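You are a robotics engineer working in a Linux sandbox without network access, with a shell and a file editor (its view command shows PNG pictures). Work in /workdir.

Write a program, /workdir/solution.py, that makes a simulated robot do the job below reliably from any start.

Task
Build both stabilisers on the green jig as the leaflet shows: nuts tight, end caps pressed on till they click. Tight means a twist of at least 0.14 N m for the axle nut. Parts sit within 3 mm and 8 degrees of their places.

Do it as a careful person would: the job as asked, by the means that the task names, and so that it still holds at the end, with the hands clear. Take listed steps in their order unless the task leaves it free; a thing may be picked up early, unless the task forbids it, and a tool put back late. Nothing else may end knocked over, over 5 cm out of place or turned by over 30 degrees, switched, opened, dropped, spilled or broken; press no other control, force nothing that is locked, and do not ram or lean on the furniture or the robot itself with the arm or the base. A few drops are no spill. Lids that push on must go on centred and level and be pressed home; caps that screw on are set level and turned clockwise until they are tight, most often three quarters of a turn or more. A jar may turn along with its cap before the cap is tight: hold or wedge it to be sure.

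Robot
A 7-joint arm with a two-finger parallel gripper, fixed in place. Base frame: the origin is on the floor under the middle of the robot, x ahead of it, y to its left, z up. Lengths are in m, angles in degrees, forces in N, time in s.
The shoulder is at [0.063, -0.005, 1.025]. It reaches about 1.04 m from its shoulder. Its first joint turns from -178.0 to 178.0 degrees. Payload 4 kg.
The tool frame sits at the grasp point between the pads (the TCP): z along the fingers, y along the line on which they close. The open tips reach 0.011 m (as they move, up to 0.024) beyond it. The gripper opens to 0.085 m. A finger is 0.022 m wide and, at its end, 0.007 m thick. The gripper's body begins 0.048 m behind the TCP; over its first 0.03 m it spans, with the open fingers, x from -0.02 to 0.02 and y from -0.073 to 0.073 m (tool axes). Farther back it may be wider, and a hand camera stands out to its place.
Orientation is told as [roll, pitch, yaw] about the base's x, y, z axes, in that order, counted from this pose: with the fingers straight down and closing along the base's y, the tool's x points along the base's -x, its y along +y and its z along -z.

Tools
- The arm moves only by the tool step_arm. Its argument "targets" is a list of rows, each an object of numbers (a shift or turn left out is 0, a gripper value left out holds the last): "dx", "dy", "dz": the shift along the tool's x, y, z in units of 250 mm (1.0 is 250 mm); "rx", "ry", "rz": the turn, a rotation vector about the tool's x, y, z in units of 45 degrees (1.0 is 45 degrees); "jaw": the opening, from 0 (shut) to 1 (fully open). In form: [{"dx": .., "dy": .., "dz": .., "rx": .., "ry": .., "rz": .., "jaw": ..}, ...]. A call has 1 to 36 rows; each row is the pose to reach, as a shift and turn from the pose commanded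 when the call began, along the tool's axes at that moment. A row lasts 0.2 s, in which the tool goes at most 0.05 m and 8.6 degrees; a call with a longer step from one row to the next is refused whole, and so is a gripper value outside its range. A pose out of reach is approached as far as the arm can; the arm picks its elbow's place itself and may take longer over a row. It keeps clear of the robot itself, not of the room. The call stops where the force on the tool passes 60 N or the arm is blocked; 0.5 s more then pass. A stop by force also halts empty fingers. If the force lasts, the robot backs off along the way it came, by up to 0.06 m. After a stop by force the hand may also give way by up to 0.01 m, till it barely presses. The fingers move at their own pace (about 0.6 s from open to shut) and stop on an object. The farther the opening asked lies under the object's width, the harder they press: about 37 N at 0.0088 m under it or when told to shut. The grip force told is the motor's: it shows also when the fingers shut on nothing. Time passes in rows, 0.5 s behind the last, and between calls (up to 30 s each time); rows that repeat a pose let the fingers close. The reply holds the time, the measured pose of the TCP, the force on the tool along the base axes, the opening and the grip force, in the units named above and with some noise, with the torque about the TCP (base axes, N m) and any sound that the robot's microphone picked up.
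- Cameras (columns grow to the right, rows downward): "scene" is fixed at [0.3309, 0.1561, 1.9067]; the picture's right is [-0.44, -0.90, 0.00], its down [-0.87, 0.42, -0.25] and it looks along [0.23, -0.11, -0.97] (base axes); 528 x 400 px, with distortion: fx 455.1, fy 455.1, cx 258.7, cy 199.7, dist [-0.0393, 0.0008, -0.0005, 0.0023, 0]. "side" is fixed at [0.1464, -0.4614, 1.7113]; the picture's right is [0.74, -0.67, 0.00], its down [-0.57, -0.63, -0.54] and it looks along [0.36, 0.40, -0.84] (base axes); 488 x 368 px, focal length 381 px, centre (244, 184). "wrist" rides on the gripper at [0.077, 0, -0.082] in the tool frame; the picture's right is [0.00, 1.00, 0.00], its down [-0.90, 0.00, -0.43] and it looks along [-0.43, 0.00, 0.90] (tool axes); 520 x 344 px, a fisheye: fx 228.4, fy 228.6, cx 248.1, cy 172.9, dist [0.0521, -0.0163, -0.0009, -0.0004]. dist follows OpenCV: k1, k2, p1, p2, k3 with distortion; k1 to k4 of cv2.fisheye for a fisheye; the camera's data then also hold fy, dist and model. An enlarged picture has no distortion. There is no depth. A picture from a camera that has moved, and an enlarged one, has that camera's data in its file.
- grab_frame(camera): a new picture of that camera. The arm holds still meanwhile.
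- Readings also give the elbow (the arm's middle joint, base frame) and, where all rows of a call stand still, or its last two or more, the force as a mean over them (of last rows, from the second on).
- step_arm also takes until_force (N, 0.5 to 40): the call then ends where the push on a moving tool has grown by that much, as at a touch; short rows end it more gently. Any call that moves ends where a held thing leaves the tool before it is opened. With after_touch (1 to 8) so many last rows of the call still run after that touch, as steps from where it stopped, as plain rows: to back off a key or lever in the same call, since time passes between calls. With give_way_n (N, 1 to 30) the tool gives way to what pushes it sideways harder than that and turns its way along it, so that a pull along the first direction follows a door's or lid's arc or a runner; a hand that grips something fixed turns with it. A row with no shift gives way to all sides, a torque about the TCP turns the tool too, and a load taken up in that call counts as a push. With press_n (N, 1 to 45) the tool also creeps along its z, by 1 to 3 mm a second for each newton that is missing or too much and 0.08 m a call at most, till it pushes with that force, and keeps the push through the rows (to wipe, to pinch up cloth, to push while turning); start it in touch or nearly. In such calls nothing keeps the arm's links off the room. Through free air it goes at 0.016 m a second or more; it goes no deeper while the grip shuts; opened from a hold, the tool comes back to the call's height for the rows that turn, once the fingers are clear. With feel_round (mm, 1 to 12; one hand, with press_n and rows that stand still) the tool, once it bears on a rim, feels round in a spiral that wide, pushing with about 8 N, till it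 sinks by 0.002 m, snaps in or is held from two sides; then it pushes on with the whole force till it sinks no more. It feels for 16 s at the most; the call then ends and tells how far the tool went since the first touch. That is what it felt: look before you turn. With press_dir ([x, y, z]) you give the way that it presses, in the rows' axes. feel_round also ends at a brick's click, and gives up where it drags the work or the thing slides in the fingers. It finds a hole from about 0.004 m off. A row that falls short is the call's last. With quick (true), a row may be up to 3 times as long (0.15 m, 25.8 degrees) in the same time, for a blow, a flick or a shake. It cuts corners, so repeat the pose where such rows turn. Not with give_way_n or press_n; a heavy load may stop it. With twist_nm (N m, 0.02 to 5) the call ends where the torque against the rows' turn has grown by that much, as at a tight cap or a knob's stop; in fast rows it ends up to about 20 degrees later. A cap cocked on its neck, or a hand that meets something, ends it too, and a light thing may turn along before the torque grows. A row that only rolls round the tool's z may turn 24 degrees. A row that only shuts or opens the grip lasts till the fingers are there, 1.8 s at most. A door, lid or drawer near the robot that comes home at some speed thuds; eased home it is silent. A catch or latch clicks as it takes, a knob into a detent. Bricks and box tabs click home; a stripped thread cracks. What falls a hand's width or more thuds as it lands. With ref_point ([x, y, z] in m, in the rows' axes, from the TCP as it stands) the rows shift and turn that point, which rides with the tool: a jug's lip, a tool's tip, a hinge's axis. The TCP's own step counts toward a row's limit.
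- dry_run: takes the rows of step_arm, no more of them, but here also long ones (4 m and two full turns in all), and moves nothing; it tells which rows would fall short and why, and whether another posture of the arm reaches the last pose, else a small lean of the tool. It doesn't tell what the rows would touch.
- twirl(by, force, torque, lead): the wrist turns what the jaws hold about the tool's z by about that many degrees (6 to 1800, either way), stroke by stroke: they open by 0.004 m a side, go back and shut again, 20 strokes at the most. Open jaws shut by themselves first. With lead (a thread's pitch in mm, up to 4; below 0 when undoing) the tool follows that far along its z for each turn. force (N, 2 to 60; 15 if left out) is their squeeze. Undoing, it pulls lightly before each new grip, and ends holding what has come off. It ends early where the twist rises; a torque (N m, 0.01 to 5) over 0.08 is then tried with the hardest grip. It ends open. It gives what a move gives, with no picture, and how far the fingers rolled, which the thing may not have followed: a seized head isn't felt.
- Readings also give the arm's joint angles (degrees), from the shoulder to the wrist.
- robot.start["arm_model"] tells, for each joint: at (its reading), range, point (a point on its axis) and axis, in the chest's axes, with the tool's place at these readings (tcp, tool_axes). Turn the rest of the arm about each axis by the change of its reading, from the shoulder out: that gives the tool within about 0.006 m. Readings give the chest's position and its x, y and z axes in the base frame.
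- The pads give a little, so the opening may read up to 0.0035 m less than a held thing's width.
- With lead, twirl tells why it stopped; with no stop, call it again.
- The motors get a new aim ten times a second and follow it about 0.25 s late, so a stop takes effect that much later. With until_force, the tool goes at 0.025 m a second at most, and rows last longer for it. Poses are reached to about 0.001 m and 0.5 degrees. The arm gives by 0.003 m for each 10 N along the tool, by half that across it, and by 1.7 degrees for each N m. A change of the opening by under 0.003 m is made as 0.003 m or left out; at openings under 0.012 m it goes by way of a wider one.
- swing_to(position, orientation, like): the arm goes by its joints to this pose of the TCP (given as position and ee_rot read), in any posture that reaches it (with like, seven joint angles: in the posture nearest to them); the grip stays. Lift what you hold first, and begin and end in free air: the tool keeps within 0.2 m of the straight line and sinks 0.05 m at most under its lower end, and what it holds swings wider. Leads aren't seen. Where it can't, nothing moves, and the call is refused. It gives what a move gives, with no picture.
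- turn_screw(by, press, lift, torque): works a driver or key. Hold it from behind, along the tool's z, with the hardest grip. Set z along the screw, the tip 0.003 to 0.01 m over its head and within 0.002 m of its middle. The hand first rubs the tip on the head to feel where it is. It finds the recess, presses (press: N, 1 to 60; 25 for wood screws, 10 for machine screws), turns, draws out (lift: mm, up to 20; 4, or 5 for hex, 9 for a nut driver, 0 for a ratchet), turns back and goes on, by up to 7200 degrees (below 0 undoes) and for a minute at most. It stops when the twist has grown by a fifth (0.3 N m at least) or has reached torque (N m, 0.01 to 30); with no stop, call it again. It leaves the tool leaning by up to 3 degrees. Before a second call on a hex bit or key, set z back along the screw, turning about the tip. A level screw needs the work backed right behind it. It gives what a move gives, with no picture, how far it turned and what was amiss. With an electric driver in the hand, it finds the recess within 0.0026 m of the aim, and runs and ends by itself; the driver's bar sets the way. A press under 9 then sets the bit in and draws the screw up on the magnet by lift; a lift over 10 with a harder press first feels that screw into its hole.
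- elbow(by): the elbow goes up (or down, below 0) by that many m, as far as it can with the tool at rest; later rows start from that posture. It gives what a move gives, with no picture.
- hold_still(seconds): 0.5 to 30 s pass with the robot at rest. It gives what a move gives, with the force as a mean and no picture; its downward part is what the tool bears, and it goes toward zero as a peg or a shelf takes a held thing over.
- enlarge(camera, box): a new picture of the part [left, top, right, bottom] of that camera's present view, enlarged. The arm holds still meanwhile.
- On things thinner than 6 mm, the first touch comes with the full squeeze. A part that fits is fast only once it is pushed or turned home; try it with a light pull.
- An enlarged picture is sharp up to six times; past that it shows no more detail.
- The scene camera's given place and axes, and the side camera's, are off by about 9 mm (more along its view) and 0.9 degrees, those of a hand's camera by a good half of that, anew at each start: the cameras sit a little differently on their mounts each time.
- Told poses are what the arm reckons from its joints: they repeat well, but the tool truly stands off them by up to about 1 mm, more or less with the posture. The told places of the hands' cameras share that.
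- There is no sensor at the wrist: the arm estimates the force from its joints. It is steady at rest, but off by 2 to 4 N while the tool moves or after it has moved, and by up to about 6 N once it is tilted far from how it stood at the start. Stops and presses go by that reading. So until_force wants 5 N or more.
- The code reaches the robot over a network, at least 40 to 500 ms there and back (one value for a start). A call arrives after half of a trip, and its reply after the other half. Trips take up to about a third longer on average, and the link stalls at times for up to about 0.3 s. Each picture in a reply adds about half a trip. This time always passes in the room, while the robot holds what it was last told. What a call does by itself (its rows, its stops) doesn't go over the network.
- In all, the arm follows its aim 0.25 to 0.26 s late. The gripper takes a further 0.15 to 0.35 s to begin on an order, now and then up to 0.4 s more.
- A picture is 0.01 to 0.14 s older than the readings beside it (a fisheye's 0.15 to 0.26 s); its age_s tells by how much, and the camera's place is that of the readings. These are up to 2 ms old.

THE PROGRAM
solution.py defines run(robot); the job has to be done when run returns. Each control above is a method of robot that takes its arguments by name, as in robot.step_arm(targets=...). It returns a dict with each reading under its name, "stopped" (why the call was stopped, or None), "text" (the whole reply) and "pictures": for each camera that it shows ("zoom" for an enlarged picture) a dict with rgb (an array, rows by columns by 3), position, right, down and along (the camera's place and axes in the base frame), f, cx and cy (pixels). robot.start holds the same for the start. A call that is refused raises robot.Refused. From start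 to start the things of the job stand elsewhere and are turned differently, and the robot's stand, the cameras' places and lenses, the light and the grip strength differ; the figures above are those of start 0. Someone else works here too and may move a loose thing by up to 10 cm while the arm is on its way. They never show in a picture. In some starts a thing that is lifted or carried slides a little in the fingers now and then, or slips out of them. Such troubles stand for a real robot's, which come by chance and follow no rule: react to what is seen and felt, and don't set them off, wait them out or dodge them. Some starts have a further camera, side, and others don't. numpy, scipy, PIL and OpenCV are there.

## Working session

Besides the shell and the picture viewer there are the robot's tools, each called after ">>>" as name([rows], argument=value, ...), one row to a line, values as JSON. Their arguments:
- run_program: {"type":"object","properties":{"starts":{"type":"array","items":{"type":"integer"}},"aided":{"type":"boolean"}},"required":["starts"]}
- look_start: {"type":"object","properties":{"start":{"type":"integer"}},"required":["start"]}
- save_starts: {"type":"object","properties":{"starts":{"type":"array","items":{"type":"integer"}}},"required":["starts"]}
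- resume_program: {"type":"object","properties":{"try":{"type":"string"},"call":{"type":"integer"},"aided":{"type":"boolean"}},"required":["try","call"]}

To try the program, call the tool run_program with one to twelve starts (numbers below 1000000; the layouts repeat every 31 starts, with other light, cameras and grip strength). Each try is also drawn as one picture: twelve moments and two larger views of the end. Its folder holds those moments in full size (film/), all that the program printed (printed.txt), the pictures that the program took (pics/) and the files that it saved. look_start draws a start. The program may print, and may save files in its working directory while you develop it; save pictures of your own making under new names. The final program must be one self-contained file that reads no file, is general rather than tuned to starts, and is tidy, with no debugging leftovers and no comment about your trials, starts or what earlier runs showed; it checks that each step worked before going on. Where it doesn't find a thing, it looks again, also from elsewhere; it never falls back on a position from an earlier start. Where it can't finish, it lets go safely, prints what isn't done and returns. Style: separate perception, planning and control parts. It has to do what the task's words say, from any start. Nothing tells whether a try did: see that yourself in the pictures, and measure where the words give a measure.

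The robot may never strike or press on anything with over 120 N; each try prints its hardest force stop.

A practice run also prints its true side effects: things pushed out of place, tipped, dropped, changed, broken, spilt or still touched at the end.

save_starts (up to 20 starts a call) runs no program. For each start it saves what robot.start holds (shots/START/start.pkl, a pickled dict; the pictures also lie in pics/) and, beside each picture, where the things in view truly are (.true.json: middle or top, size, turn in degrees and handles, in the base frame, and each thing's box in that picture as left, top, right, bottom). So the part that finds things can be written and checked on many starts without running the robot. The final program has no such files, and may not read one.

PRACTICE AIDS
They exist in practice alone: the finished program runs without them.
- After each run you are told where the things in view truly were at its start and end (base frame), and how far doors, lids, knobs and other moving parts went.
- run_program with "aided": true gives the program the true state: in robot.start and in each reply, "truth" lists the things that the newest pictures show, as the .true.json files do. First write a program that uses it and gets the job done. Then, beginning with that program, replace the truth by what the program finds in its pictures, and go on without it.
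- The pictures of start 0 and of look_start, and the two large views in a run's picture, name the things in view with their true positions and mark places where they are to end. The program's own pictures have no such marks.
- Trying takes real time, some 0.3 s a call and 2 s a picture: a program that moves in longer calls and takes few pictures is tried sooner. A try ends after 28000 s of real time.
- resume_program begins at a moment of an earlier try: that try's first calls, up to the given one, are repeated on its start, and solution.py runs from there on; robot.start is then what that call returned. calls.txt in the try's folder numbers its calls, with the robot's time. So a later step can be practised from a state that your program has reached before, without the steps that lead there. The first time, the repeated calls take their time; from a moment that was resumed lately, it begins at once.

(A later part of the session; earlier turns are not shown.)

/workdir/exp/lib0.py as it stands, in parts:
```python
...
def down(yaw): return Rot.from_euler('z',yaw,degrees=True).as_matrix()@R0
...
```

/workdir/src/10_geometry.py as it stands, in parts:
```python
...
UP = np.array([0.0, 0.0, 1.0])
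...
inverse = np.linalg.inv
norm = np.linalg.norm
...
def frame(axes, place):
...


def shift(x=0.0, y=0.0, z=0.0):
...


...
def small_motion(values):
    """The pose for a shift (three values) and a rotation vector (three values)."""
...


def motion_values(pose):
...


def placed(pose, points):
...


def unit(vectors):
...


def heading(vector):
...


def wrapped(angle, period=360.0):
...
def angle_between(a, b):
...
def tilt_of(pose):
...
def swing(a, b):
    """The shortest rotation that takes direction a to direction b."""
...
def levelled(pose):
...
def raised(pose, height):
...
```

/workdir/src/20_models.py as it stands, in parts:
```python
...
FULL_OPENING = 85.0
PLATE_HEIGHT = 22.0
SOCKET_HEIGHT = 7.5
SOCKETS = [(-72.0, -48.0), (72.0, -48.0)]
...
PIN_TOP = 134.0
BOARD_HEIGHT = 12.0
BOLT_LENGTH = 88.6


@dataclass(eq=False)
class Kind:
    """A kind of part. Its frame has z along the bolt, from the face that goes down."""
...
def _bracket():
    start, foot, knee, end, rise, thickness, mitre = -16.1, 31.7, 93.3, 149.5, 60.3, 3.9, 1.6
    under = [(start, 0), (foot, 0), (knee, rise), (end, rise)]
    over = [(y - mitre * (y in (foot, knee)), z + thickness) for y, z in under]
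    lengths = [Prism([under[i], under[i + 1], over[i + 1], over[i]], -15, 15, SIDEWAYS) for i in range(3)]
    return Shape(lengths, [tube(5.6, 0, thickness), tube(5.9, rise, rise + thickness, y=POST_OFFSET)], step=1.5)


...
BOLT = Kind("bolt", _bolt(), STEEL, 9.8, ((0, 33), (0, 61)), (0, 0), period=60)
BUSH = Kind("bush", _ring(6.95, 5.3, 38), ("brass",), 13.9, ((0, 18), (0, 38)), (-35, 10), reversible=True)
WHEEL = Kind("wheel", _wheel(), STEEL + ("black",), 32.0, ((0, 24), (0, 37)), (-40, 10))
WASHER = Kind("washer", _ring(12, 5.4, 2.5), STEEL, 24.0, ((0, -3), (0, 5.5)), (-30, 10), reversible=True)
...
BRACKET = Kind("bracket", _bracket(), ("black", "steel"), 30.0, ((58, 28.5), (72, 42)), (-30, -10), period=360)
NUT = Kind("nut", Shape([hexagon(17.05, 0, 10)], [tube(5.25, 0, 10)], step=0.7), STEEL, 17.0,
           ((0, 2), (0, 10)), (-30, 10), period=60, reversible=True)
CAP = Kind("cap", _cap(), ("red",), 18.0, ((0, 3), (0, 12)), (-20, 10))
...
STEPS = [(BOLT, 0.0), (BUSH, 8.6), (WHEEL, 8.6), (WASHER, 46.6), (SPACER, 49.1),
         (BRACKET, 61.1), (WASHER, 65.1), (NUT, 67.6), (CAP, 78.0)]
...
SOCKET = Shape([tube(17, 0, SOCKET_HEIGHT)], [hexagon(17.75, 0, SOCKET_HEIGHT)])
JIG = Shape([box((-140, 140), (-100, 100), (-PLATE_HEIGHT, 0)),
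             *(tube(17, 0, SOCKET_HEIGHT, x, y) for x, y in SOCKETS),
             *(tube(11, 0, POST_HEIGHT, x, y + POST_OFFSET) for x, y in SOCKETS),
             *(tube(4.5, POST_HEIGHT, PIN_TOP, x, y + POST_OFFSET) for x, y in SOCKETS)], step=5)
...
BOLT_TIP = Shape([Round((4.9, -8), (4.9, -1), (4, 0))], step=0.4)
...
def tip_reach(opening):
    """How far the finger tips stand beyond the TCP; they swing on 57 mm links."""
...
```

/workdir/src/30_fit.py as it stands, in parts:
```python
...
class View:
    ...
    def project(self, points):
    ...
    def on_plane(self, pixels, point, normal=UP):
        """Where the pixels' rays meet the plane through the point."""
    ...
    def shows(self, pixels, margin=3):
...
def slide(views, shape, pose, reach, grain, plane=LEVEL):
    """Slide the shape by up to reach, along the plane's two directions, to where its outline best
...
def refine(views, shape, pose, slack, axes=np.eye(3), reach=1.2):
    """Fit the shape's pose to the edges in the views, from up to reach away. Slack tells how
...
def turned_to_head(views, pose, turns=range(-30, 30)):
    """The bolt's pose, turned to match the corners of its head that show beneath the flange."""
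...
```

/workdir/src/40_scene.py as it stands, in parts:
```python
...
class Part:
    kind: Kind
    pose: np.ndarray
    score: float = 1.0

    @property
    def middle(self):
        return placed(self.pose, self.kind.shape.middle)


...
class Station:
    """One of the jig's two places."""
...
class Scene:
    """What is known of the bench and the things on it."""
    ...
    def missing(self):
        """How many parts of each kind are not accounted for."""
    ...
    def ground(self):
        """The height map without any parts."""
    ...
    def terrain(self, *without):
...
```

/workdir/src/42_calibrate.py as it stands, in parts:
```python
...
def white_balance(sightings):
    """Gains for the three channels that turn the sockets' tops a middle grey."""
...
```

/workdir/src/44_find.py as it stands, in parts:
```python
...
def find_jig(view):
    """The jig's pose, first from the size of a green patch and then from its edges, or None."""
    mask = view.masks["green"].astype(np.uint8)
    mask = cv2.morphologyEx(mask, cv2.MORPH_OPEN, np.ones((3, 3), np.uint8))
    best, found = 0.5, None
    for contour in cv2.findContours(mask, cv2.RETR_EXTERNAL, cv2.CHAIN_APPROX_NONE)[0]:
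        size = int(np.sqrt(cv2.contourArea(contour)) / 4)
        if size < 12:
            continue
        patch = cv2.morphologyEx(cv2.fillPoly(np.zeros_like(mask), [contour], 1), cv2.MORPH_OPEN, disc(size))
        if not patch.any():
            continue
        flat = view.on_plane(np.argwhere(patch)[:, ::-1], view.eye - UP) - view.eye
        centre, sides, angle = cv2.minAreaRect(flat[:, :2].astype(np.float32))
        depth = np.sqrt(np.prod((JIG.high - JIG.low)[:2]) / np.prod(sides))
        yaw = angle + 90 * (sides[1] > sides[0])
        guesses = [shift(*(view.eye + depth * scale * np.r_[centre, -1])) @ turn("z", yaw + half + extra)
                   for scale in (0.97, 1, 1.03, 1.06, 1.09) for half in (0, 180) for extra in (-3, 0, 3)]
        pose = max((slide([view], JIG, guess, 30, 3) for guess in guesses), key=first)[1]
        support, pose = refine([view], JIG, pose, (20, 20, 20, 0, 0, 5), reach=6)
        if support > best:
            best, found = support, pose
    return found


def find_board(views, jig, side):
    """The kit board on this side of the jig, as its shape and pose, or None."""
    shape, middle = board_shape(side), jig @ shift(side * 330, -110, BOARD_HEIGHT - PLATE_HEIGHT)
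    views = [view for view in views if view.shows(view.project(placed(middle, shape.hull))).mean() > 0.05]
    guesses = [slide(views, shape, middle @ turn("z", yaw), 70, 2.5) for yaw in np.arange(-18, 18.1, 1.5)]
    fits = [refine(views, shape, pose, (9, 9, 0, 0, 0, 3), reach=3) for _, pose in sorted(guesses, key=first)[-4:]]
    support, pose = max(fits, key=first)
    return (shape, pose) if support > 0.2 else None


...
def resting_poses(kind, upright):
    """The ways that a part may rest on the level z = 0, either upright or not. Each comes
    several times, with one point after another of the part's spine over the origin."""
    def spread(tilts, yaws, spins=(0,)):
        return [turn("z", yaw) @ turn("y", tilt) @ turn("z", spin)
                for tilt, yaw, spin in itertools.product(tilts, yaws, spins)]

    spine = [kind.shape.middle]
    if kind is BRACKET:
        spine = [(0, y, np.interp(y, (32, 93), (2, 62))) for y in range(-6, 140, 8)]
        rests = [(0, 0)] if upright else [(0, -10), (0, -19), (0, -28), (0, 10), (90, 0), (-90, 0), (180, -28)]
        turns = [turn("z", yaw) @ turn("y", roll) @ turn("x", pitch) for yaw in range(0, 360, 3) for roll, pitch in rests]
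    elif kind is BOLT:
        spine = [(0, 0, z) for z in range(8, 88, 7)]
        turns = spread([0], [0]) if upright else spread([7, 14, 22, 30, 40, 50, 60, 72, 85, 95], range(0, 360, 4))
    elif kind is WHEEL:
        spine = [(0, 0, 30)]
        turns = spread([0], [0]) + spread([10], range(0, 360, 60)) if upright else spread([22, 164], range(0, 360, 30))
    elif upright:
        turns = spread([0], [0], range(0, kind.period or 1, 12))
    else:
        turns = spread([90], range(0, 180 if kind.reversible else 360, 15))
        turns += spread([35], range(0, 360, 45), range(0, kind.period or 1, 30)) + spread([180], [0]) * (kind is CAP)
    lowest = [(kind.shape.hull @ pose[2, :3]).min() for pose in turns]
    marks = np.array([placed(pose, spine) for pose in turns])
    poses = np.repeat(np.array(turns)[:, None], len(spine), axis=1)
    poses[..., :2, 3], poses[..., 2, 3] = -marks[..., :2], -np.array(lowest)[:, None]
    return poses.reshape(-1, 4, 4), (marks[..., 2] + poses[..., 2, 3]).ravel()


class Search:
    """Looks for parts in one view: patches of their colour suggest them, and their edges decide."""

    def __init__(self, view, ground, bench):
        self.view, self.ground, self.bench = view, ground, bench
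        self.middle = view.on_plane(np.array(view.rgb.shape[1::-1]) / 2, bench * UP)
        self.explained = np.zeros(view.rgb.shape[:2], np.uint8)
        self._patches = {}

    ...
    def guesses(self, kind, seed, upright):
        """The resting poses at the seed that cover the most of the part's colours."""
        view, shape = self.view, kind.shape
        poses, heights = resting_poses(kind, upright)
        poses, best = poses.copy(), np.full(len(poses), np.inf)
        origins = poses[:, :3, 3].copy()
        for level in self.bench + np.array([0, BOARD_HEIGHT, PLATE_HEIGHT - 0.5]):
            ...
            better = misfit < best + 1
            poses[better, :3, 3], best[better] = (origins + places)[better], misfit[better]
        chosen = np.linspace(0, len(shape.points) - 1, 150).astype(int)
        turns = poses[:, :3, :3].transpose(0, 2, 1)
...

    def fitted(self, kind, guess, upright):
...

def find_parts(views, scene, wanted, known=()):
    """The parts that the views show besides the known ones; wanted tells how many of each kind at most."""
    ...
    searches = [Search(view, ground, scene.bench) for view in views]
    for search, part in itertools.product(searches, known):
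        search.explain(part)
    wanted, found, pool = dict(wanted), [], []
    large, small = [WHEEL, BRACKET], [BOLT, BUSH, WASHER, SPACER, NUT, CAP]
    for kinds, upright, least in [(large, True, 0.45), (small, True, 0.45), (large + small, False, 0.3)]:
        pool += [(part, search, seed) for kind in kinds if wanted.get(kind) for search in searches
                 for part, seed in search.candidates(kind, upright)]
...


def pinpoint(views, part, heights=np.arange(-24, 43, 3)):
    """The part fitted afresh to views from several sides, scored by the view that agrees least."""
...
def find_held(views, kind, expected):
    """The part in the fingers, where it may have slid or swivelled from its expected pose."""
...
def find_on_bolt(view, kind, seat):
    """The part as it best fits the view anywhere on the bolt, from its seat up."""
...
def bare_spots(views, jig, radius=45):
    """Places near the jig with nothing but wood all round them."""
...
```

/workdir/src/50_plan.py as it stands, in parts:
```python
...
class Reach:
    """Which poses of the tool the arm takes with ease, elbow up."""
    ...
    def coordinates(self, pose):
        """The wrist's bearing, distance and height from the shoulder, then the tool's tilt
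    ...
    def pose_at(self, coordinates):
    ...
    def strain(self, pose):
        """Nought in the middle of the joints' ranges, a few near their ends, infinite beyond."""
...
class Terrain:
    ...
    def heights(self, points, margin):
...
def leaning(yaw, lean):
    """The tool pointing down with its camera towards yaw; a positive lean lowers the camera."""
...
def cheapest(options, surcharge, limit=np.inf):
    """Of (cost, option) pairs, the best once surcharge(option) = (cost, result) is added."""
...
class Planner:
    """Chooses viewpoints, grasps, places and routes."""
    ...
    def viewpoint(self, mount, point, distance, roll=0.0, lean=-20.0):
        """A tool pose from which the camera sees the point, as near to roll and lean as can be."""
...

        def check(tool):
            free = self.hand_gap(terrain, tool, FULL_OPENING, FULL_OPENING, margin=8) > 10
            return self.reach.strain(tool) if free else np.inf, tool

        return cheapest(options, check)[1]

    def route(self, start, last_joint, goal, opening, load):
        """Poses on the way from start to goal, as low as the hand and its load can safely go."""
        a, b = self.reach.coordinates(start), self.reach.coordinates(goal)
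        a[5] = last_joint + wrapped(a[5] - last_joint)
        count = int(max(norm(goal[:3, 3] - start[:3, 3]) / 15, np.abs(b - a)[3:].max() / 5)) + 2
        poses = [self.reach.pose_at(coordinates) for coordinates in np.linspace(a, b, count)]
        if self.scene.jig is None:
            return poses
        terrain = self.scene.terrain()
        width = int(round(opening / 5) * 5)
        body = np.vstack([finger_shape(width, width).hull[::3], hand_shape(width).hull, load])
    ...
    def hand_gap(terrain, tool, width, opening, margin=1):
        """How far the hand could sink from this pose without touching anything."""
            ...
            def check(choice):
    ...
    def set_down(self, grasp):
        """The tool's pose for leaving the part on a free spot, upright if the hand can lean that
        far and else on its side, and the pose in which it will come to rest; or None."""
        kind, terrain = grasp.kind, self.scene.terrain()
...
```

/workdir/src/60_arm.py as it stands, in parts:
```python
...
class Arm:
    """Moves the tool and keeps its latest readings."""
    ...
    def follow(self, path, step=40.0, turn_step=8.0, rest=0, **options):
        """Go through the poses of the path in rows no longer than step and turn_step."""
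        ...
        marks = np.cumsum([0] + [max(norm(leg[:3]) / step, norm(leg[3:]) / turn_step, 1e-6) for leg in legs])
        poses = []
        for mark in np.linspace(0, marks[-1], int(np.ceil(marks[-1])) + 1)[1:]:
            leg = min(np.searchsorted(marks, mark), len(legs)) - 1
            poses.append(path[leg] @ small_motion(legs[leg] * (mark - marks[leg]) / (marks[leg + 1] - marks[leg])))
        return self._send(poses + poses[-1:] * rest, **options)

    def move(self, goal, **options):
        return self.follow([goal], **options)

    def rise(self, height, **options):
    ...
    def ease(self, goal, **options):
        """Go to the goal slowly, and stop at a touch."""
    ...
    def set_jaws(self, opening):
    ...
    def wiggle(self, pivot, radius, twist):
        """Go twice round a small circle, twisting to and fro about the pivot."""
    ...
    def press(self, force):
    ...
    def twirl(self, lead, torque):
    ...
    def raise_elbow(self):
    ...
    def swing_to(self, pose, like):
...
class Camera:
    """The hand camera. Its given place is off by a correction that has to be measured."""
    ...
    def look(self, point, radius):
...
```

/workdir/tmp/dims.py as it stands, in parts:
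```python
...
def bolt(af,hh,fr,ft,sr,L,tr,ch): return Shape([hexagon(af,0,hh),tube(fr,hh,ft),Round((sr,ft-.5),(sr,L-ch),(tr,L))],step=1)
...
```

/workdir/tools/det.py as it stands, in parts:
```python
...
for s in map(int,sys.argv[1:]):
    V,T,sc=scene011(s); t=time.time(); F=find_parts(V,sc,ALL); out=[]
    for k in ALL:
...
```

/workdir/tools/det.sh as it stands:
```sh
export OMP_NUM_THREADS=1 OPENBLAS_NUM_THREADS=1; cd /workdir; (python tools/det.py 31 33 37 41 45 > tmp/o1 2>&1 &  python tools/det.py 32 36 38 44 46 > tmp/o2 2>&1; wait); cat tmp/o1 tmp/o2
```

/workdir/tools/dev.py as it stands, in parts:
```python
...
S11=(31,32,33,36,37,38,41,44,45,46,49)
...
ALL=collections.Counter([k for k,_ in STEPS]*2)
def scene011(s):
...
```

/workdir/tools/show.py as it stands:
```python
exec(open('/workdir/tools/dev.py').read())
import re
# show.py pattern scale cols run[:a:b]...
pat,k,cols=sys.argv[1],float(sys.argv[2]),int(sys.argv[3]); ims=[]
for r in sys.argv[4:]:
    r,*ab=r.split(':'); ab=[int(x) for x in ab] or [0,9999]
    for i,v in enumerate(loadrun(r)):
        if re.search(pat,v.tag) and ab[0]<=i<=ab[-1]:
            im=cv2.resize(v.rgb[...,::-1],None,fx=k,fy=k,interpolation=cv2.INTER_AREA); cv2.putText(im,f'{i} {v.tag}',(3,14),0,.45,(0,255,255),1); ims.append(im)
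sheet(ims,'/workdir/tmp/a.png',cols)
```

```bash
cd /workdir && python - <<'E'
p='/workdir/src/50_plan.py'; s=open(p).read()
a=s.index("        def check(tool):\n            fall =")
s=s[:a]+'''        def check(tool):
            fall = max(1 - self.hand_gap(terrain, tool, grasp.width, grasp.width + 14, margin=4), 0)
            return fall if fall < 12 else np.inf, (tool, fall)

        for _ in range(25):
            tool, fall = cheapest(options, check)[1] or (None, 0)
            if tool is None:
                break
            pose, middle = tool @ grasp.part, kind.shape.middle
            axis = UP if tilt_of(pose) < 60 else unit(pose[:3, 2] * (1, 1, 0))
            part = Part(kind, frame(swing(pose[:3, 2], axis) @ pose[:3, :3], placed(pose, middle)) @ shift(*-middle))
            if self.grasp(part):
                return raised(tool, fall), part
            options = [option for option in options if angle_between(option[1][:3, 0], tool[:3, 0]) > 8]
        return None
'''
s=s.replace("and the pose in which it will come to rest; or None.","and the part as it will then lie; or None.")
open(p,'w').write(s)
E
cat > src/65_cell.py <<'E'


class Mishap(Exception):
    """Something went wrong that another try may mend."""


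class GiveUp(Exception):
    """The job cannot be finished."""


class Cell:
    """The arm, its camera and what is known of the scene, with the ways to get about and look round."""

    def __init__(self, robot):
        self.arm = Arm(robot)
        self.camera = Camera(robot, self.arm)
        self.scene = Scene()
        self.reach = Reach(robot.start)
        self.planner = Planner(self.reach, self.scene)
        self.held = None  # the grasp of the part in the fingers
        self.lost_at = None  # where a part was last known to be before it went missing

    def check_hold(self):
        if self.held and self.arm.opening < 0.6 * self.held.width:
            name, self.held, self.lost_at = self.held.kind.name, None, self.arm.pose[:3, 3]
            raise Mishap(f"the {name} slipped out of the fingers")

    def travel(self, goal):
        arm, held = self.arm, self.held
        if goal is None:
            raise Mishap("a pose is out of reach")
        if abs(arm.joints[2]) > 50:
            arm.raise_elbow()
        load = placed(held.part, held.kind.shape.hull[::10]) if held else np.zeros((0, 3))
        for _ in range(3):
            path = self.planner.route(arm.aim, arm.joints[-1], goal, arm.opening if held else FULL_OPENING, load)
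            arrived = arm.follow(path, step=30 if held else 45, opening=None if held else FULL_OPENING)
            self.check_hold()
            if arrived:
                return
            self.unwind()
        raise Mishap("the arm was held up on its way")

    def unwind(self):
        """Go up to a high place in the arm's plainest posture."""
        arm, reach = self.arm, self.reach
        arm.rise(max(reach.shoulder[2] - arm.aim[2, 3], 1))
        bearing = reach.bearing(arm.pose[:3, 3])
        arm.swing_to(reach.pose_at((bearing, 400, 310, 0, -25, 0)), like=(bearing, 14, 0, 94, 0, 47, 0))
        self.check_hold()

    def view_from(self, point, distance, roll=0.0, lean=-20.0):
        self.travel(self.planner.viewpoint(self.camera.mount, point, distance, roll, lean))

    def find_jig(self):
        self.unwind()
        for bearing in (5, 40, -30, 75, -65, 22, -12):
            self.travel(self.reach.pose_at((bearing, 400, 330, 0, -32, 0)))
            ahead = placed(self.arm.pose @ self.camera.mount, (0, -20, 400))
            self.scene.jig = find_jig(self.camera.look(ahead, 500))
            if self.scene.jig is not None:
                return
        raise GiveUp("the jig was not found")

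    def sight_sockets(self):
        sockets, sightings = [self.scene.jig @ shift(x, y) for x, y in SOCKETS], []
        for number, distance, roll, lean in [(0, 200, 80, 0), (0, 200, 0, -30), (0, 280, -80, -10),
                                             (1, 200, -80, 0), (1, 280, 0, 0), (1, 200, 80, -25)]:
            self.view_from(sockets[number][:3, 3], distance, roll, lean)
            for seen in (number,) if roll else (0, 1):
                view = self.camera.look(sockets[seen][:3, 3], 40)
                pose = slide([view], SOCKET, sockets[seen], 24, 1)[1]
                share, pose = refine([view], SOCKET, pose, (9, 9, 9, 1, 1, 5), reach=2)
                if share > 0.5:
                    sightings.append((view, seen, pose))
        return sightings

    def calibrate(self):
        """Measure the sockets, the camera's true place and its colour cast."""
        scene, camera = self.scene, self.camera
        for _ in range(3):
            self.find_jig()
            sightings = self.sight_sockets()
            if len(sightings) < 5:
                continue
            correction, sockets, misfit = calibrate(sightings)
            if misfit > 0.5:
                continue
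            camera.correction, camera.gains = camera.correction @ correction, camera.gains * white_balance(sightings)
            scene.jig = np.mean(sockets, axis=0) @ shift(y=-SOCKETS[0][1])
            scene.stations = [Station(name, socket, raised(socket, BOLT_LENGTH))
                              for name, socket in zip(("left", "right"), sockets)]
            if len(sightings) >= 7:
                return
        raise GiveUp("the jig's sockets could not be measured")

    def photograph(self, x, ys, lean=-15.0):
        """Pictures of the bench at these places in the jig's frame, from one viewpoint."""
        jig = self.scene.jig
        points = placed(jig, [(x, y, -PLATE_HEIGHT) for y in ys])
        middle = points.mean(0)
        self.view_from(middle, 400, wrapped(heading(jig[:3, 1]) - self.reach.bearing(middle)), lean)
        return [self.camera.look(point, 130) for point in points]

    def take_stock(self, views):
        """Find afresh the loose parts that these views should show."""
        scene = self.scene

        def in_view(part):
            points = placed(part.pose, part.kind.shape.hull[::20])
            return np.any([view.shows(view.project(points)) for view in views], axis=0).mean() > 0.9

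        scene.loose = [part for part in scene.loose if not in_view(part)]
        scene.loose += find_parts(views, scene)

    def survey(self, attempt=0):
        """Look over the whole bench; each further attempt does so from other viewpoints."""
        scene = self.scene
        start, ys, lean = [(540, (-180, 10), -15), (450, (-200, -20, 160), -40), (600, (-170, 20), 10)][attempt]
        views = [view for x in np.linspace(start, -start, 7) for view in self.photograph(x, ys, lean)]
        if len(scene.boards) < 2:
            scene.boards = list(filter(None, (find_board(views, scene.jig, side) for side in (-1, 1))))
            scene.spots = bare_spots(views, scene.jig)
        self.take_stock(views)

    def choose(self, kind, station):
        """A loose part of this kind for the station; it is searched for if need be."""
        scene = self.scene
        if self.lost_at is not None:
            (x, y, _), self.lost_at = placed(inverse(scene.jig), self.lost_at), None
            self.take_stock(self.photograph(x, (y - 50, y + 50)))
        for attempt in range(4):
            parts = [part for part in scene.loose if part.kind is kind]
            if parts:
                return min(parts, key=lambda part: norm(part.middle - station.tip[:3, 3]) + 1000 * part.failures)
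            if attempt < 3:
                self.survey(attempt)
        raise GiveUp(f"no loose {kind.name} was found")
E
cat > src/70_job.py <<'E'


# ======================================================================================
# Control: handling the parts
# ======================================================================================

class Handler(Cell):
    """Picks parts up and sets them down."""

    def look_at(self, part):
        return self.camera.look(part.middle, part.kind.shape.radius + 15)

    def examine(self, part):
        """Measure the part from the side and then from above its grasp, where the hand stays."""
        scene, planner, shape = self.scene, self.planner, part.kind.shape
        grasp = planner.grasp(part)
        roll = self.reach.coordinates(grasp.tool)[5] if grasp else 0
        self.view_from(part.middle, 190 + shape.radius, roll - np.copysign(70, roll), 0)
        views = [self.look_at(part)]
        if grasp:
            gap = planner.hand_gap(scene.terrain(), grasp.tool, FULL_OPENING, FULL_OPENING, margin=18)
            self.travel(raised(grasp.tool, max(55 + 0.6 * shape.radius, 26 - gap)))
        else:
            self.view_from(part.middle, 190 + shape.radius)
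        views.append(self.look_at(part))
        for view in views:
            view.screens += [(other.kind.shape, other.pose) for other in scene.loose + scene.fitted
                             if other is not part and norm(other.middle - part.middle) < 2 * other.kind.shape.radius]
        fit = pinpoint(views, part)
        scene.loose.remove(part)
        if fit.score < 0.45:
            others = find_parts(views, scene, {part.kind: 1})
            fit = max([fit] + [pinpoint(views, other) for other in others], key=lambda found: found.score)
        if fit.score < 0.3:
            self.lost_at = part.middle
            raise Mishap(f"the {part.kind.name} is no longer where it was seen")
        part.pose = fit.pose
        scene.loose.append(part)

    def pick(self, part):
        arm, name = self.arm, part.kind.name
        self.examine(part)
        part.failures += 1
        grasp = self.planner.grasp(part)
        if grasp is None:
            raise Mishap(f"the fingers have no room round the {name}")
        above = raised(grasp.tool, max(arm.aim[2, 3] - grasp.tool[2, 3], 55))
        if norm(motion_values(inverse(arm.aim) @ above)) > 8:
            self.travel(above)
        arm.move(above, opening=grasp.opening, rest=3)
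        if arm.ease(raised(grasp.tool, 12)):
            arm.ease(grasp.tool)
        if arm.stopped:
            arm.rise(1.2)
        if arm.pose[2, 3] < grasp.tool[2, 3] + 3.5:
            arm.set_jaws(0)
        if not part.kind.width - 4 < arm.opening < grasp.width + 3:
            self.lost_at = part.middle
            self.let_go(grasp.opening)
            raise Mishap(f"the fingers missed the {name}")
        grasp.part = inverse(arm.pose) @ grasp.tool @ grasp.part
        self.held = centred(grasp)
        self.scene.loose.remove(part)
        arm.rise(30, step=10)
        self.check_hold()

    def measure_hold(self, also=()):
        """See how the held part sits in the fingers. Gives the view, which takes in these points too."""
        held, shape = self.held, self.held.kind.shape
        points = np.array([placed(self.arm.pose @ held.part, shape.middle), *also])
        views = [self.camera.look(points.mean(0), shape.radius + 16)]
        self.check_hold()
        fit = find_held(views, held.kind, views[0].tool @ held.part)
        if held.kind is BOLT:
            views.append(self.camera.look(fit.pose[:3, 3], 15))
            fit.pose = turned_to_head(views[1:], fit.pose)
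        if fit.score > 0.3:
            held.part = inverse(views[0].tool) @ fit.pose
        views[-1].screens.append((shape, fit.pose))
        return views[-1]

    def let_go(self, opening):
        self.arm.set_jaws(opening)
        self.held = None
        self.arm.rise(60, step=15)

    def set_down(self):
        """Leave the held part on a free spot, from where it can be taken with a better grasp."""
        for last in (False, True):
            tool, part = self.planner.set_down(self.held) or (None, None)
            if tool is None:
                raise GiveUp(f"there is no place to set the {self.held.kind.name} down")
            self.travel(raised(tool, 35))
            if not last:
                self.measure_hold()
        if not self.arm.ease(raised(tool, -0.5), touching=True):
            self.check_hold()
            self.arm.rise(1)
        self.let_go(self.held.width + 14)
        self.scene.loose.append(part)


class Builder(Handler):
    """Fits parts on the jig."""

    def fetch(self, kind, station):
        """Get a part of this kind into the fingers in such a way that it can be fitted."""
        part = self.choose(kind, station)
        for _ in range(4):
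            self.pick(part)
            if kind.leans[0] - 2 < self.held.lean < kind.leans[1] + 2:
                return
            self.set_down()
            part = self.scene.loose[-1]
        raise Mishap(f"the {kind.name} could not be stood upright")

    def track_tip(self, station, view, reach):
        """Measure the top of the station's bolt. Tells whether it was seen."""
        pose = slide([view], BOLT_TIP, station.tip, reach, 0.4)[1]
        share, pose = refine([view], BOLT_TIP, pose, (2, 2, 0, 0, 0, 0))
        seen = share > 0.3 and norm((pose - station.socket)[:2, 3]) < 4
        if seen:
            station.tip = pose
        return seen

    def hover(self, station, height, rim):
        """Hold the part above the station and measure both. Gives the tool's pose for the seated part."""
        kind = self.held.kind

        def delivery():
            tool = self.planner.delivery(self.held, raised(station.tip, height - BOLT_LENGTH))
            if tool is None:
                raise Mishap(f"the {kind.name} cannot be fitted as it is held")
            return tool

        tool = delivery()
        seat = tool @ self.held.part
        self.travel(raised(tool, rim - height + 30))
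        view = self.measure_hold([station.tip[:3, 3]] if kind.shape.radius < 30 else ())
        if not kind.leans[0] - 12 < self.held.lean < kind.leans[1] + 12:
            raise Mishap(f"the {kind.name} has swivelled in the fingers")
        if kind is BOLT:
            share, socket = refine([view], SOCKET, station.socket, (1, 1, 0, 0, 0, 0))
            if share > 0.5:
                station.tip = raised(socket, BOLT_LENGTH)
        elif kind is not WHEEL:
            self.track_tip(station, view, 0.8)
        if kind in (BOLT, BRACKET):
            axes = seat[:3, :3]
        else:
            axes = levelled(tool @ self.held.part)[:3, :3]
        return frame(axes, placed(station.tip, (0, 0, height - BOLT_LENGTH))) @ inverse(self.held.part)

    def enter(self, at_rim, twists):
        """Take the part just past a rim, wiggling it if it bears on that. Tells whether it went in."""
        arm = self.arm
        for height in (9, 2):
            if arm.aim[2, 3] > at_rim[2, 3] + height and not arm.ease(raised(at_rim, height)):
                self.check_hold()
                return False
        arm.move(raised(at_rim, -4.5), step=1.1, rest=1, touching=True)
        for radius, twist in zip((0.6, 1.1, 1.7, 0.7), twists):
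            self.check_hold()
            if arm.pose[2, 3] > at_rim[2, 3] - 3.4:
                arm.wiggle((at_rim @ self.held.part)[:3, 3], radius, twist)
        return arm.pose[2, 3] < at_rim[2, 3] - 3.4

    def place(self, station, height):
        """Put the held part on the station's bolt, or the bolt into its socket. Gives its seat."""
        arm, held = self.arm, self.held
        rims = {BOLT: [SOCKET_HEIGHT], WHEEL: [BOLT_LENGTH, height + BUSH.height],
                BRACKET: [BOLT_LENGTH, PIN_TOP - BRACKET_RISE]}.get(held.kind, [BOLT_LENGTH])
        twists = {BOLT: (3, 6, 6, 8), BRACKET: (0.7, 1.2, 2)}.get(held.kind, (0, 0, 0))
        for _ in range(3):
            tool = self.hover(station, height, rims[0])
            arm.move(raised(tool, max(rims[0] - height + 20, arm.aim[2, 3] - tool[2, 3] - 10)), step=10)
            if all(self.enter(raised(tool, rim - height), twists) for rim in rims):
                break
            arm.move(raised(tool, rims[0] - height + 30), step=5)
        else:
            raise Mishap(f"the {held.kind.name} would not go on")
        gap = self.planner.hand_gap(self.scene.terrain(), tool, held.width + 5, held.width + 12)
        if not arm.ease(raised(tool, np.clip(1 - gap, 0, rims[-1] - height - 4.5)), touching=True):
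            arm.rise(0.5, touching=True)
        self.let_go(held.width + 12)
        return tool @ held.part

    def inspect(self, kind, station, seat):
        """Look at the station. Gives the part if it is on there, else None."""
        self.travel(frame(self.arm.aim[:3, :3], placed(station.tip, (0, 0, 50 + 0.5 * kind.shape.radius))))
        points = np.array([placed(seat, kind.shape.middle), station.tip[:3, 3]])
        view = self.camera.look(points.mean(0), kind.shape.radius + 0.3 * norm(points[1] - points[0]) + 8)
        if kind is BOLT:
            return Part(BOLT, seat) if self.track_tip(station, view, 3) else None
        if kind is not CAP:
            self.track_tip(station, view, 3)
        view.screens.append((BOLT.shape, raised(station.tip, -BOLT_LENGTH)))
        part = find_on_bolt(view, kind, seat)
        return part if part.score > 0.3 else None

    def over_bolt(self, station, yaws):
        """The easiest pose with the tool straight above the bolt and its TCP at the plate."""
        poses = [shift(*placed(station.tip, (0, 0, -BOLT_LENGTH))) @ leaning(yaw, 0) for yaw in yaws]
        return min(poses, key=lambda pose: self.reach.strain(raised(pose, BOLT_LENGTH)))

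    def tighten(self, nut, station, seat):
        arm = self.arm
        for _ in range(3):
            tool = self.over_bolt(station, heading(nut.pose[:3, 0]) + np.arange(30, 360, 60))
            grip = raised(tool, seat[2, 3] - tool[2, 3] + tip_reach(NUT.width) + 2.5)
            self.travel(raised(grip, 45))
            arm.set_jaws(NUT.width + 12)
            left = nut.pose[2, 3] - seat[2, 3]
            for _ in range(4):
                level = swing(arm.aim[:3, 2], -UP) @ arm.aim[:3, :3]
                arm.ease(frame(level, grip[:3, 3] + np.clip(left, 0, 4) * UP))
                arm.twirl(THREAD_LEAD, TIGHTENING_TORQUE)
                left -= 3
                if arm.stopped:
                    break
            tight = "torque asked" in (arm.stopped or "")
            arm.rise(40, step=15)
            nut = self.inspect(NUT, station, seat) or nut
            if tight and nut.pose[2, 3] < seat[2, 3] + 2:
                return nut
        raise GiveUp(f"the {station.name} nut could not be tightened")

    def click(self, cap, station, seat):
        """Press the cap home with the shut fingers."""
        arm = self.arm
        for force in (28, 40):
            tool = self.over_bolt(station, range(0, 360, 30))
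            touch = raised(tool, cap.pose[2, 3] - tool[2, 3] + CAP.height + tip_reach(0))
            self.travel(raised(touch, 30))
            arm.set_jaws(0)
            arm.ease(raised(touch, -3))
            heard = arm.report
            arm.press(force)
            heard += arm.report
            arm.rise(30, step=15)
            cap = self.inspect(CAP, station, seat)
            if cap is None:
                self.lost_at = seat[:3, 3]
                raise Mishap("the cap came off the bolt")
            if "snap" in heard or "click" in heard:
                return cap
        if cap.pose[2, 3] > seat[2, 3] + 1.5:
            raise GiveUp(f"the {station.name} cap did not click home")
        return cap

    def fit(self, kind, height, station):
        self.fetch(kind, station)
        seat = self.place(station, height)
        part = self.inspect(kind, station, seat)
        if part is None:
            self.lost_at = seat[:3, 3]
            raise Mishap(f"the {kind.name} is not on the jig")
        self.scene.fitted.append(Part(kind, seat))
        if kind is NUT:
            self.tighten(part, station, seat)
        elif kind is CAP:
            self.click(part, station, seat)


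# ======================================================================================
# The job
# ======================================================================================

def persist(builder, action, *arguments, tries=8):
    """Do the action, beginning it again after each mishap."""
    for _ in range(tries):
        try:
            if builder.held:
                builder.set_down()
            return action(*arguments)
        except (Mishap, builder.arm.robot.Refused) as mishap:
            print(f"Trying again: {mishap}.")
    raise GiveUp("too many tries went wrong")


def run(robot):
    builder = Builder(robot)
    todo = [(kind, height, number) for kind, height in STEPS for number in range(len(SOCKETS))]
    try:
        persist(builder, builder.calibrate)
        persist(builder, builder.survey)
        while todo:
            kind, height, number = todo[0]
            persist(builder, builder.fit, kind, height, builder.scene.stations[number])
            todo.pop(0)
        print("Both stabilisers are built.")
    except GiveUp as reason:
        print(f"Stopped, because {reason}. Not done:", ", ".join(f"{kind.name} {number + 1}" for kind, _, number in todo))
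    builder.arm.rise(80)
E
python - <<'E'
p='/workdir/src/20_models.py'; s=open(p).read()
s=s.replace("BOLT_LENGTH = 88.6\n","BOLT_LENGTH = 88.6\nBRACKET_RISE = 60.3\nTHREAD_LEAD = 1.5\nTIGHTENING_TORQUE = 0.25  # N m\n").replace("149.5, 60.3,","149.5, BRACKET_RISE,")
open(p,'w').write(s)
p='/workdir/src/40_scene.py'; s=open(p).read()
s=s.replace("    score: float = 1.0\n","    score: float = 1.0\n    failures: int = 0\n")
open(p,'w').write(s)
p='/workdir/src/44_find.py'; s=open(p).read()
s=s.replace("def find_parts(views, scene, wanted, known=()):","def find_parts(views, scene, wanted=None):").replace("itertools.product(searches, known)","itertools.product(searches, scene.loose + scene.fitted)").replace("dict(wanted), [], []","Counter(wanted or scene.missing()), [], []").replace("wanted.get(kind)","wanted[kind]")
s=s.replace("        support, pose = refine([view], JIG","        share, pose = refine([view], JIG").replace("if support > best:","if share > best:").replace("best, found = support, pose","best, found = share, pose").replace("support, pose = max(fits","share, pose = max(fits").replace("if support > 0.2 else","if share > 0.15 else").replace("best, found = 0.5, None","best, found = 0.4, None")
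open(p,'w').write(s)
p='/workdir/src/70_job.py'; s=open(p).read()
s=s.replace('''        grasp.part = inverse(arm.pose) @ grasp.tool @ grasp.part
        self.held = centred(grasp)
''','''        # The pads centre the part between them, but it keeps its place along them.
        grasp.part = small_motion(motion_values(inverse(arm.pose) @ grasp.tool) * (1, 0, 1, 0, 1, 0)) @ grasp.part
        self.held = grasp
''')
open(p,'w').write(s)
E
sed -i 's/find_parts(V,sc,ALL)/find_parts(V,sc)/' tools/det.py; sh tools/det.sh
```

```text
31 24s 18 bolt 0.71 0.67 (0.18) | bush 0.53 0.48 (0.14) | wheel 0.81 0.76/t10 (0.00) | washer 0.96 0.96 0.95 0.95 (0.29) | spacer 0.80 0.77 (0.00) | bracket 0.62/e[ 0 -1  5] 0.49/e[-1  2  4] (0.16) | nut 0.71 0.68 (0.13) | cap 0.74 0.71 (0.00)
33 22s 18 bolt 0.72 0.72 (0.20) | bush 0.65 0.64 (0.08) | wheel 0.80/t8 0.79/t7 (0.02) | washer 0.97 0.96 0.96 0.95 (0.29) | spacer 0.83 0.72 (0.00) | bracket 0.57/e[ 1 -2  6] 0.52/e[-1  1  7] (0.12) | nut 0.63 0.62 (0.20) | cap 0.76 0.68 (0.00)
37 24s 18 bolt 0.72 0.70 (0.17) | bush 0.56 0.51 (0.11) | wheel 0.77/t9 0.70/t9 (0.07) | washer 0.96 0.96 0.96 0.95 (0.28) | spacer 0.84 0.78 (0.00) | bracket 0.57/e[0 1 4] 0.54/e[ 0 -1  6] (0.22) | nut 0.68 0.67 (0.15) | cap 0.77 0.69 (0.00)
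41 22s 18 bolt 0.68 0.64 (0.17) | bush 0.67 0.53 (0.12) | wheel 0.83 0.74 (0.00) | washer 0.96 0.96 0.96 0.95 (0.28) | spacer 0.73 0.55/t91 (0.00) | bracket 0.56/e[-4  2  9] 0.52/e[-3  2  9] (0.16) | nut 0.67 0.61 (0.35) | cap 0.75 0.58 (0.00)
45 24s 18 bolt 0.72 0.65 (0.19) | bush 0.68 0.60 (0.10) | wheel 0.85/t10 0.85 (0.06) | washer 0.97 0.96 0.96 0.95 (0.28) | spacer 0.84 0.69/t91 (0.00) | bracket 0.63/e[0 2 3] 0.54/e[1 1 3] (0.18) | nut 0.68 0.59 (0.14) | cap 0.78 0.68/t91 (0.00)
32 20s 18 bolt 0.68 0.57 (0.19) | bush 0.70 0.61 (0.07) | wheel 0.75/t10 0.73/t8 (0.00) | washer 0.96 0.95 0.95 0.95 (0.28) | spacer 0.82 0.75 (0.00) | bracket 0.65/e[-1  1  3] 0.49/e[ 2 -2  7] (0.12) | nut 0.66 0.59 (0.31) | cap 0.72 0.66 (0.00)
36 21s 18 bolt 0.71 0.57 (0.17) | bush 0.59 0.57 (0.12) | wheel 0.84 0.80 (0.06) | washer 0.96 0.95 0.95 0.95 (0.29) | spacer 0.83 0.80 (0.00) | bracket 0.56/e[-3  1  8] 0.52/e[0 0 4] (0.10) | nut 0.62 0.59 (0.31) | cap 0.72 0.72 (0.00)
38 29s 18 bolt 0.73 0.65 (0.18) | bush 0.71 0.67 (0.13) | wheel 0.80/t9 0.77 (0.00) | washer 0.97 0.96 0.96 0.96 (0.25) | spacer 0.83 0.78 (0.00) | bracket 0.61/e[2 1 6] 0.60 (0.16) | nut 0.57 0.58/t86 (0.28) | cap 0.73 0.73 (0.00)
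44 34s 18 bolt 0.71 0.45/t94 (0.23) | bush 0.61 0.52 (0.13) | wheel 0.76/t10 0.69/t10 (0.00) | washer 0.96 0.96 0.95 0.95 (0.25) | spacer 0.82 0.80 (0.00) | bracket 0.60/e[-1  2  4] 0.54/e[0 1 3] (0.21) | nut 0.77 0.61 (0.26) | cap 0.75 0.63 (0.00)
46 50s 18 bolt 0.77 0.35/t62/e[-1 -2  3] (0.35) | bush 0.66 0.56 (0.13) | wheel 0.82 0.74/t7 (0.07) | washer 0.96 0.96 0.96 0.95 (0.28) | spacer 0.84 0.66/t91 (0.00) | bracket 0.64/e[ 2 -1  6] 0.59/e[-1  0  5] (0.14) | nut 0.68 0.52/t89 (0.24) | cap 0.77 0.71 (0.00)
```

```bash
cd /workdir && python - <<'E'
p='/workdir/src/44_find.py'; s=open(p).read()
a=s.index("    lowest = [(kind.shape.hull"); b=s.index("class Search")
s=s[:a]+'''    poses = []
    for pose in turns:
        points = placed(pose, kind.shape.hull)
        lowest = points[:, 2].min()
        poses.append(shift(*-points[points[:, 2] < lowest + 1, :2].mean(0), -lowest) @ pose)
    return np.repeat(poses, len(spine), axis=0), np.vstack([placed(pose, spine) for pose in poses])


'''+s[b:]
s=s.replace('''on the level z = 0, either upright or not. Each comes
    several times, with one point after another of the part's spine over the origin."""''','''on the origin, either upright or not. Each comes once for
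    every point along the part's spine; these points are given too."""''')
a=s.index("        poses, heights = resting_poses"); b=s.index("        chosen = np.linspace")
s=s[:a]+'''        poses, marks = resting_poses(kind, upright)
        feet = np.array([view.on_plane(seed, marks + (self.bench + level) * UP) - marks
                         for level in (PLATE_HEIGHT, BOARD_HEIGHT, 0)])
        misfits = [np.abs(self.ground.heights(foot, 2 * (kind is WASHER)) - foot[:, 2]) // 2 for foot in feet]
        poses = poses.copy()
        poses[:, :3, 3] += feet[np.argmin(misfits, axis=0), np.arange(len(poses))]
'''+s[b:]
open(p,'w').write(s)
E
sh tools/det.sh | grep -o -E "^[0-9]+ [0-9]+s [0-9]+ bolt[^|]*|bracket[^|]*" | paste - -
cat > tmp/t.py <<'E'
exec(open('/workdir/tools/dev.py').read())
K={k.name:k for k in ALL}
for s in S11[:-1]:
    V,T,sc=scene011(s); sc.loose=[Part(K[n],p) for n,p in pickle.load(open(f'tmp/found{s}.pkl','rb'))]
    R=Reach(pickle.load(open(f'shots/{s-31}/start.pkl','rb'))); P=Planner(R,sc); sc.spots=bare_spots(V,sc.jig); out=[]; t=time.time()
    for k in ALL:
        for p in [p for p in sc.loose if p.kind is k]:
            o=k.name
            for i in range(4):
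                g=P.grasp(p); sc.loose.remove(p)
                if g is None: o+=' NONE'; break
                o+=f' {g.lean:.0f}'
                if k.leans[0]-2<g.lean<k.leans[1]+2: break
                r=P.set_down(g)
                if r is None: o+=' NOSPOT'; break
                p=r[1]; sc.loose.append(p); o+=f'(x,z {g.part[[0,2],3]} tilt {tilt_of(r[0]@g.part):.0f} at {placed(inverse(sc.jig),p.middle).round()} low {placed(r[0]@g.part,k.shape.hull)[:,2].min()-sc.bench:.1f})'
            if o!=k.name+' 0' and o!=k.name+' -0': out.append(o)
    print(s,len(sc.spots),f'{time.time()-t:.0f}s',' | '.join(out),flush=True)
E
python tmp/t.py
```

```text
31 23s 18 bolt 0.71 0.67 (0.18) 	bracket 0.62/e[ 0 -1  5] 0.49/e[-1  2  4] (0.16) 
33 21s 18 bolt 0.72 0.72 (0.20) 	bracket 0.57/e[ 1 -2  6] 0.52/e[-1  1  7] (0.12) 
37 24s 18 bolt 0.72 0.70 (0.17) 	bracket 0.57/e[0 1 4] 0.54/e[ 0 -1  6] (0.22) 
41 22s 18 bolt 0.68 0.64 (0.17) 	bracket 0.56/e[-3  2  8] 0.52/e[-3  2  9] (0.16) 
45 24s 18 bolt 0.72 0.65 (0.19) 	bracket 0.63/e[0 2 3] 0.54/e[1 1 3] (0.18) 
32 20s 18 bolt 0.68 0.57 (0.19) 	bracket 0.65/e[-1  1  3] 0.50/e[ 2 -2  8] (0.12) 
36 19s 18 bolt 0.71 0.57 (0.17) 	bracket 0.55/e[-3  0  7] 0.52/e[0 0 4] (0.10) 
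38 29s 18 bolt 0.73 0.65 (0.17) 	bracket 0.61/e[2 1 6] 0.60 (0.16) 
44 32s 18 bolt 0.71 0.45/t94 (0.23) 	bracket 0.60/e[0 2 4] 0.54/e[0 1 3] (0.21) 
46 54s 18 bolt 0.77 0.35/t62/e[-1 -2  3] (0.35) 	bracket 0.64/e[ 2 -1  6] 0.59/e[-1  0  5] (0.14) 
31 394 7s wheel -10 | bracket -10 | bracket -10
32 436 7s wheel -20 | bracket -10 | bracket -10 | nut 5 | cap -10
33 448 7s wheel -20 | spacer 5 | bracket -10 | bracket -10
36 404 6s bolt -35(x,z [-26.96  51.59] tilt 0 at [ -20. -140.   22.] low -0.0) 0 | bush -5 | wheel -20 | washer -10 | bracket -10 | bracket -10
37 432 5s bush -5 | wheel -5 | wheel -40 | washer -5 | spacer -25 | bracket -10 | bracket -10 | nut -5 | cap -15
38 398 8s bolt -20(x,z [-16.07  55.59] tilt 0 at [  20. -140.   22.] low 0.0) 0 | wheel -10 | wheel -10 | washer -5 | bracket -10 | bracket -10 | nut -95(x,z [-13.98  18.61] tilt 90 at [  20. -140.  -13.] low 0.0) -60(x,z [-2.2  23.14] tilt 0 at [-180.   80.  -17.] low 9.2) -20
41 382 7s wheel -5 | spacer -55(x,z [-2.73 24.18] tilt 20 at [  20. -140.  -13.] low 2.5) 0 | bracket -10 | bracket -10
44 422 8s bolt -55(x,z [-38.5   51.42] tilt 0 at [180. 100.  22.] low 0.0) -10(x,z [-8.16 57.09] tilt 0 at [180.  20.  22.] low 0.0) 0 | wheel -25 | bracket -10 | bracket -10 | nut -5
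45 379 7s bush -10 | wheel -5 | washer -10 | washer -5 | spacer NONE | bracket -10 | bracket -10 | cap -55(x,z [-3.14 24.5 ] tilt 5 at [-100. -140.  -12.] low 6.0) 0
46 401 10s bolt -80(x,z [-46.29  27.51] tilt 90 at [  17. -130.  -11.] low -0.2) -55(x,z [-32.5   48.42] tilt 0 at [200.  20.  22.] low -0.0) 0 | wheel -25 | spacer -55(x,z [ 0.27 24.18] tilt 0 at [180. 100. -16.] low 10.2) -10 | bracket -10 | bracket -10 | nut -70(x,z [-11.64  25.19] tilt 10 at [180.  40. -16.] low -0.0) 0
```

```bash
cd /workdir && python tools/show.py 'caps' 1 3 010_start3; sed -n 1,12p runs/010_start3/log.txt | cut -c1-200 | tail -5
```

```text
[27] 1 1 0.6611227 0.7993288322428236 [ 28.6  47.7   7.4  75.9 -33.2  65.9 116.8]
[27] cal [ 2.74  3.21  0.01 -0.37  0.13  0.24] 0.09236216559235519 [array([-72.22, -47.21,  -0.38,   0.  ,   0.  ,  -0.06]), array([ 71.61, -47.36,  -0.68,   0.  ,   0.  ,  -0.06])]
[33] pre bolt 0.66296273 0.7473126900109076 [-0.68 -0.12 -0.07  0.01  0.02  0.  ]
[33]  grasp [ 89.38 643.46 111.33   0.01   0.01   5.69] [-0.   0.  74.6] 25.8 True
[36]  at [ 0.19  0.37  0.43  0.09 -0.09  0.17] None
```

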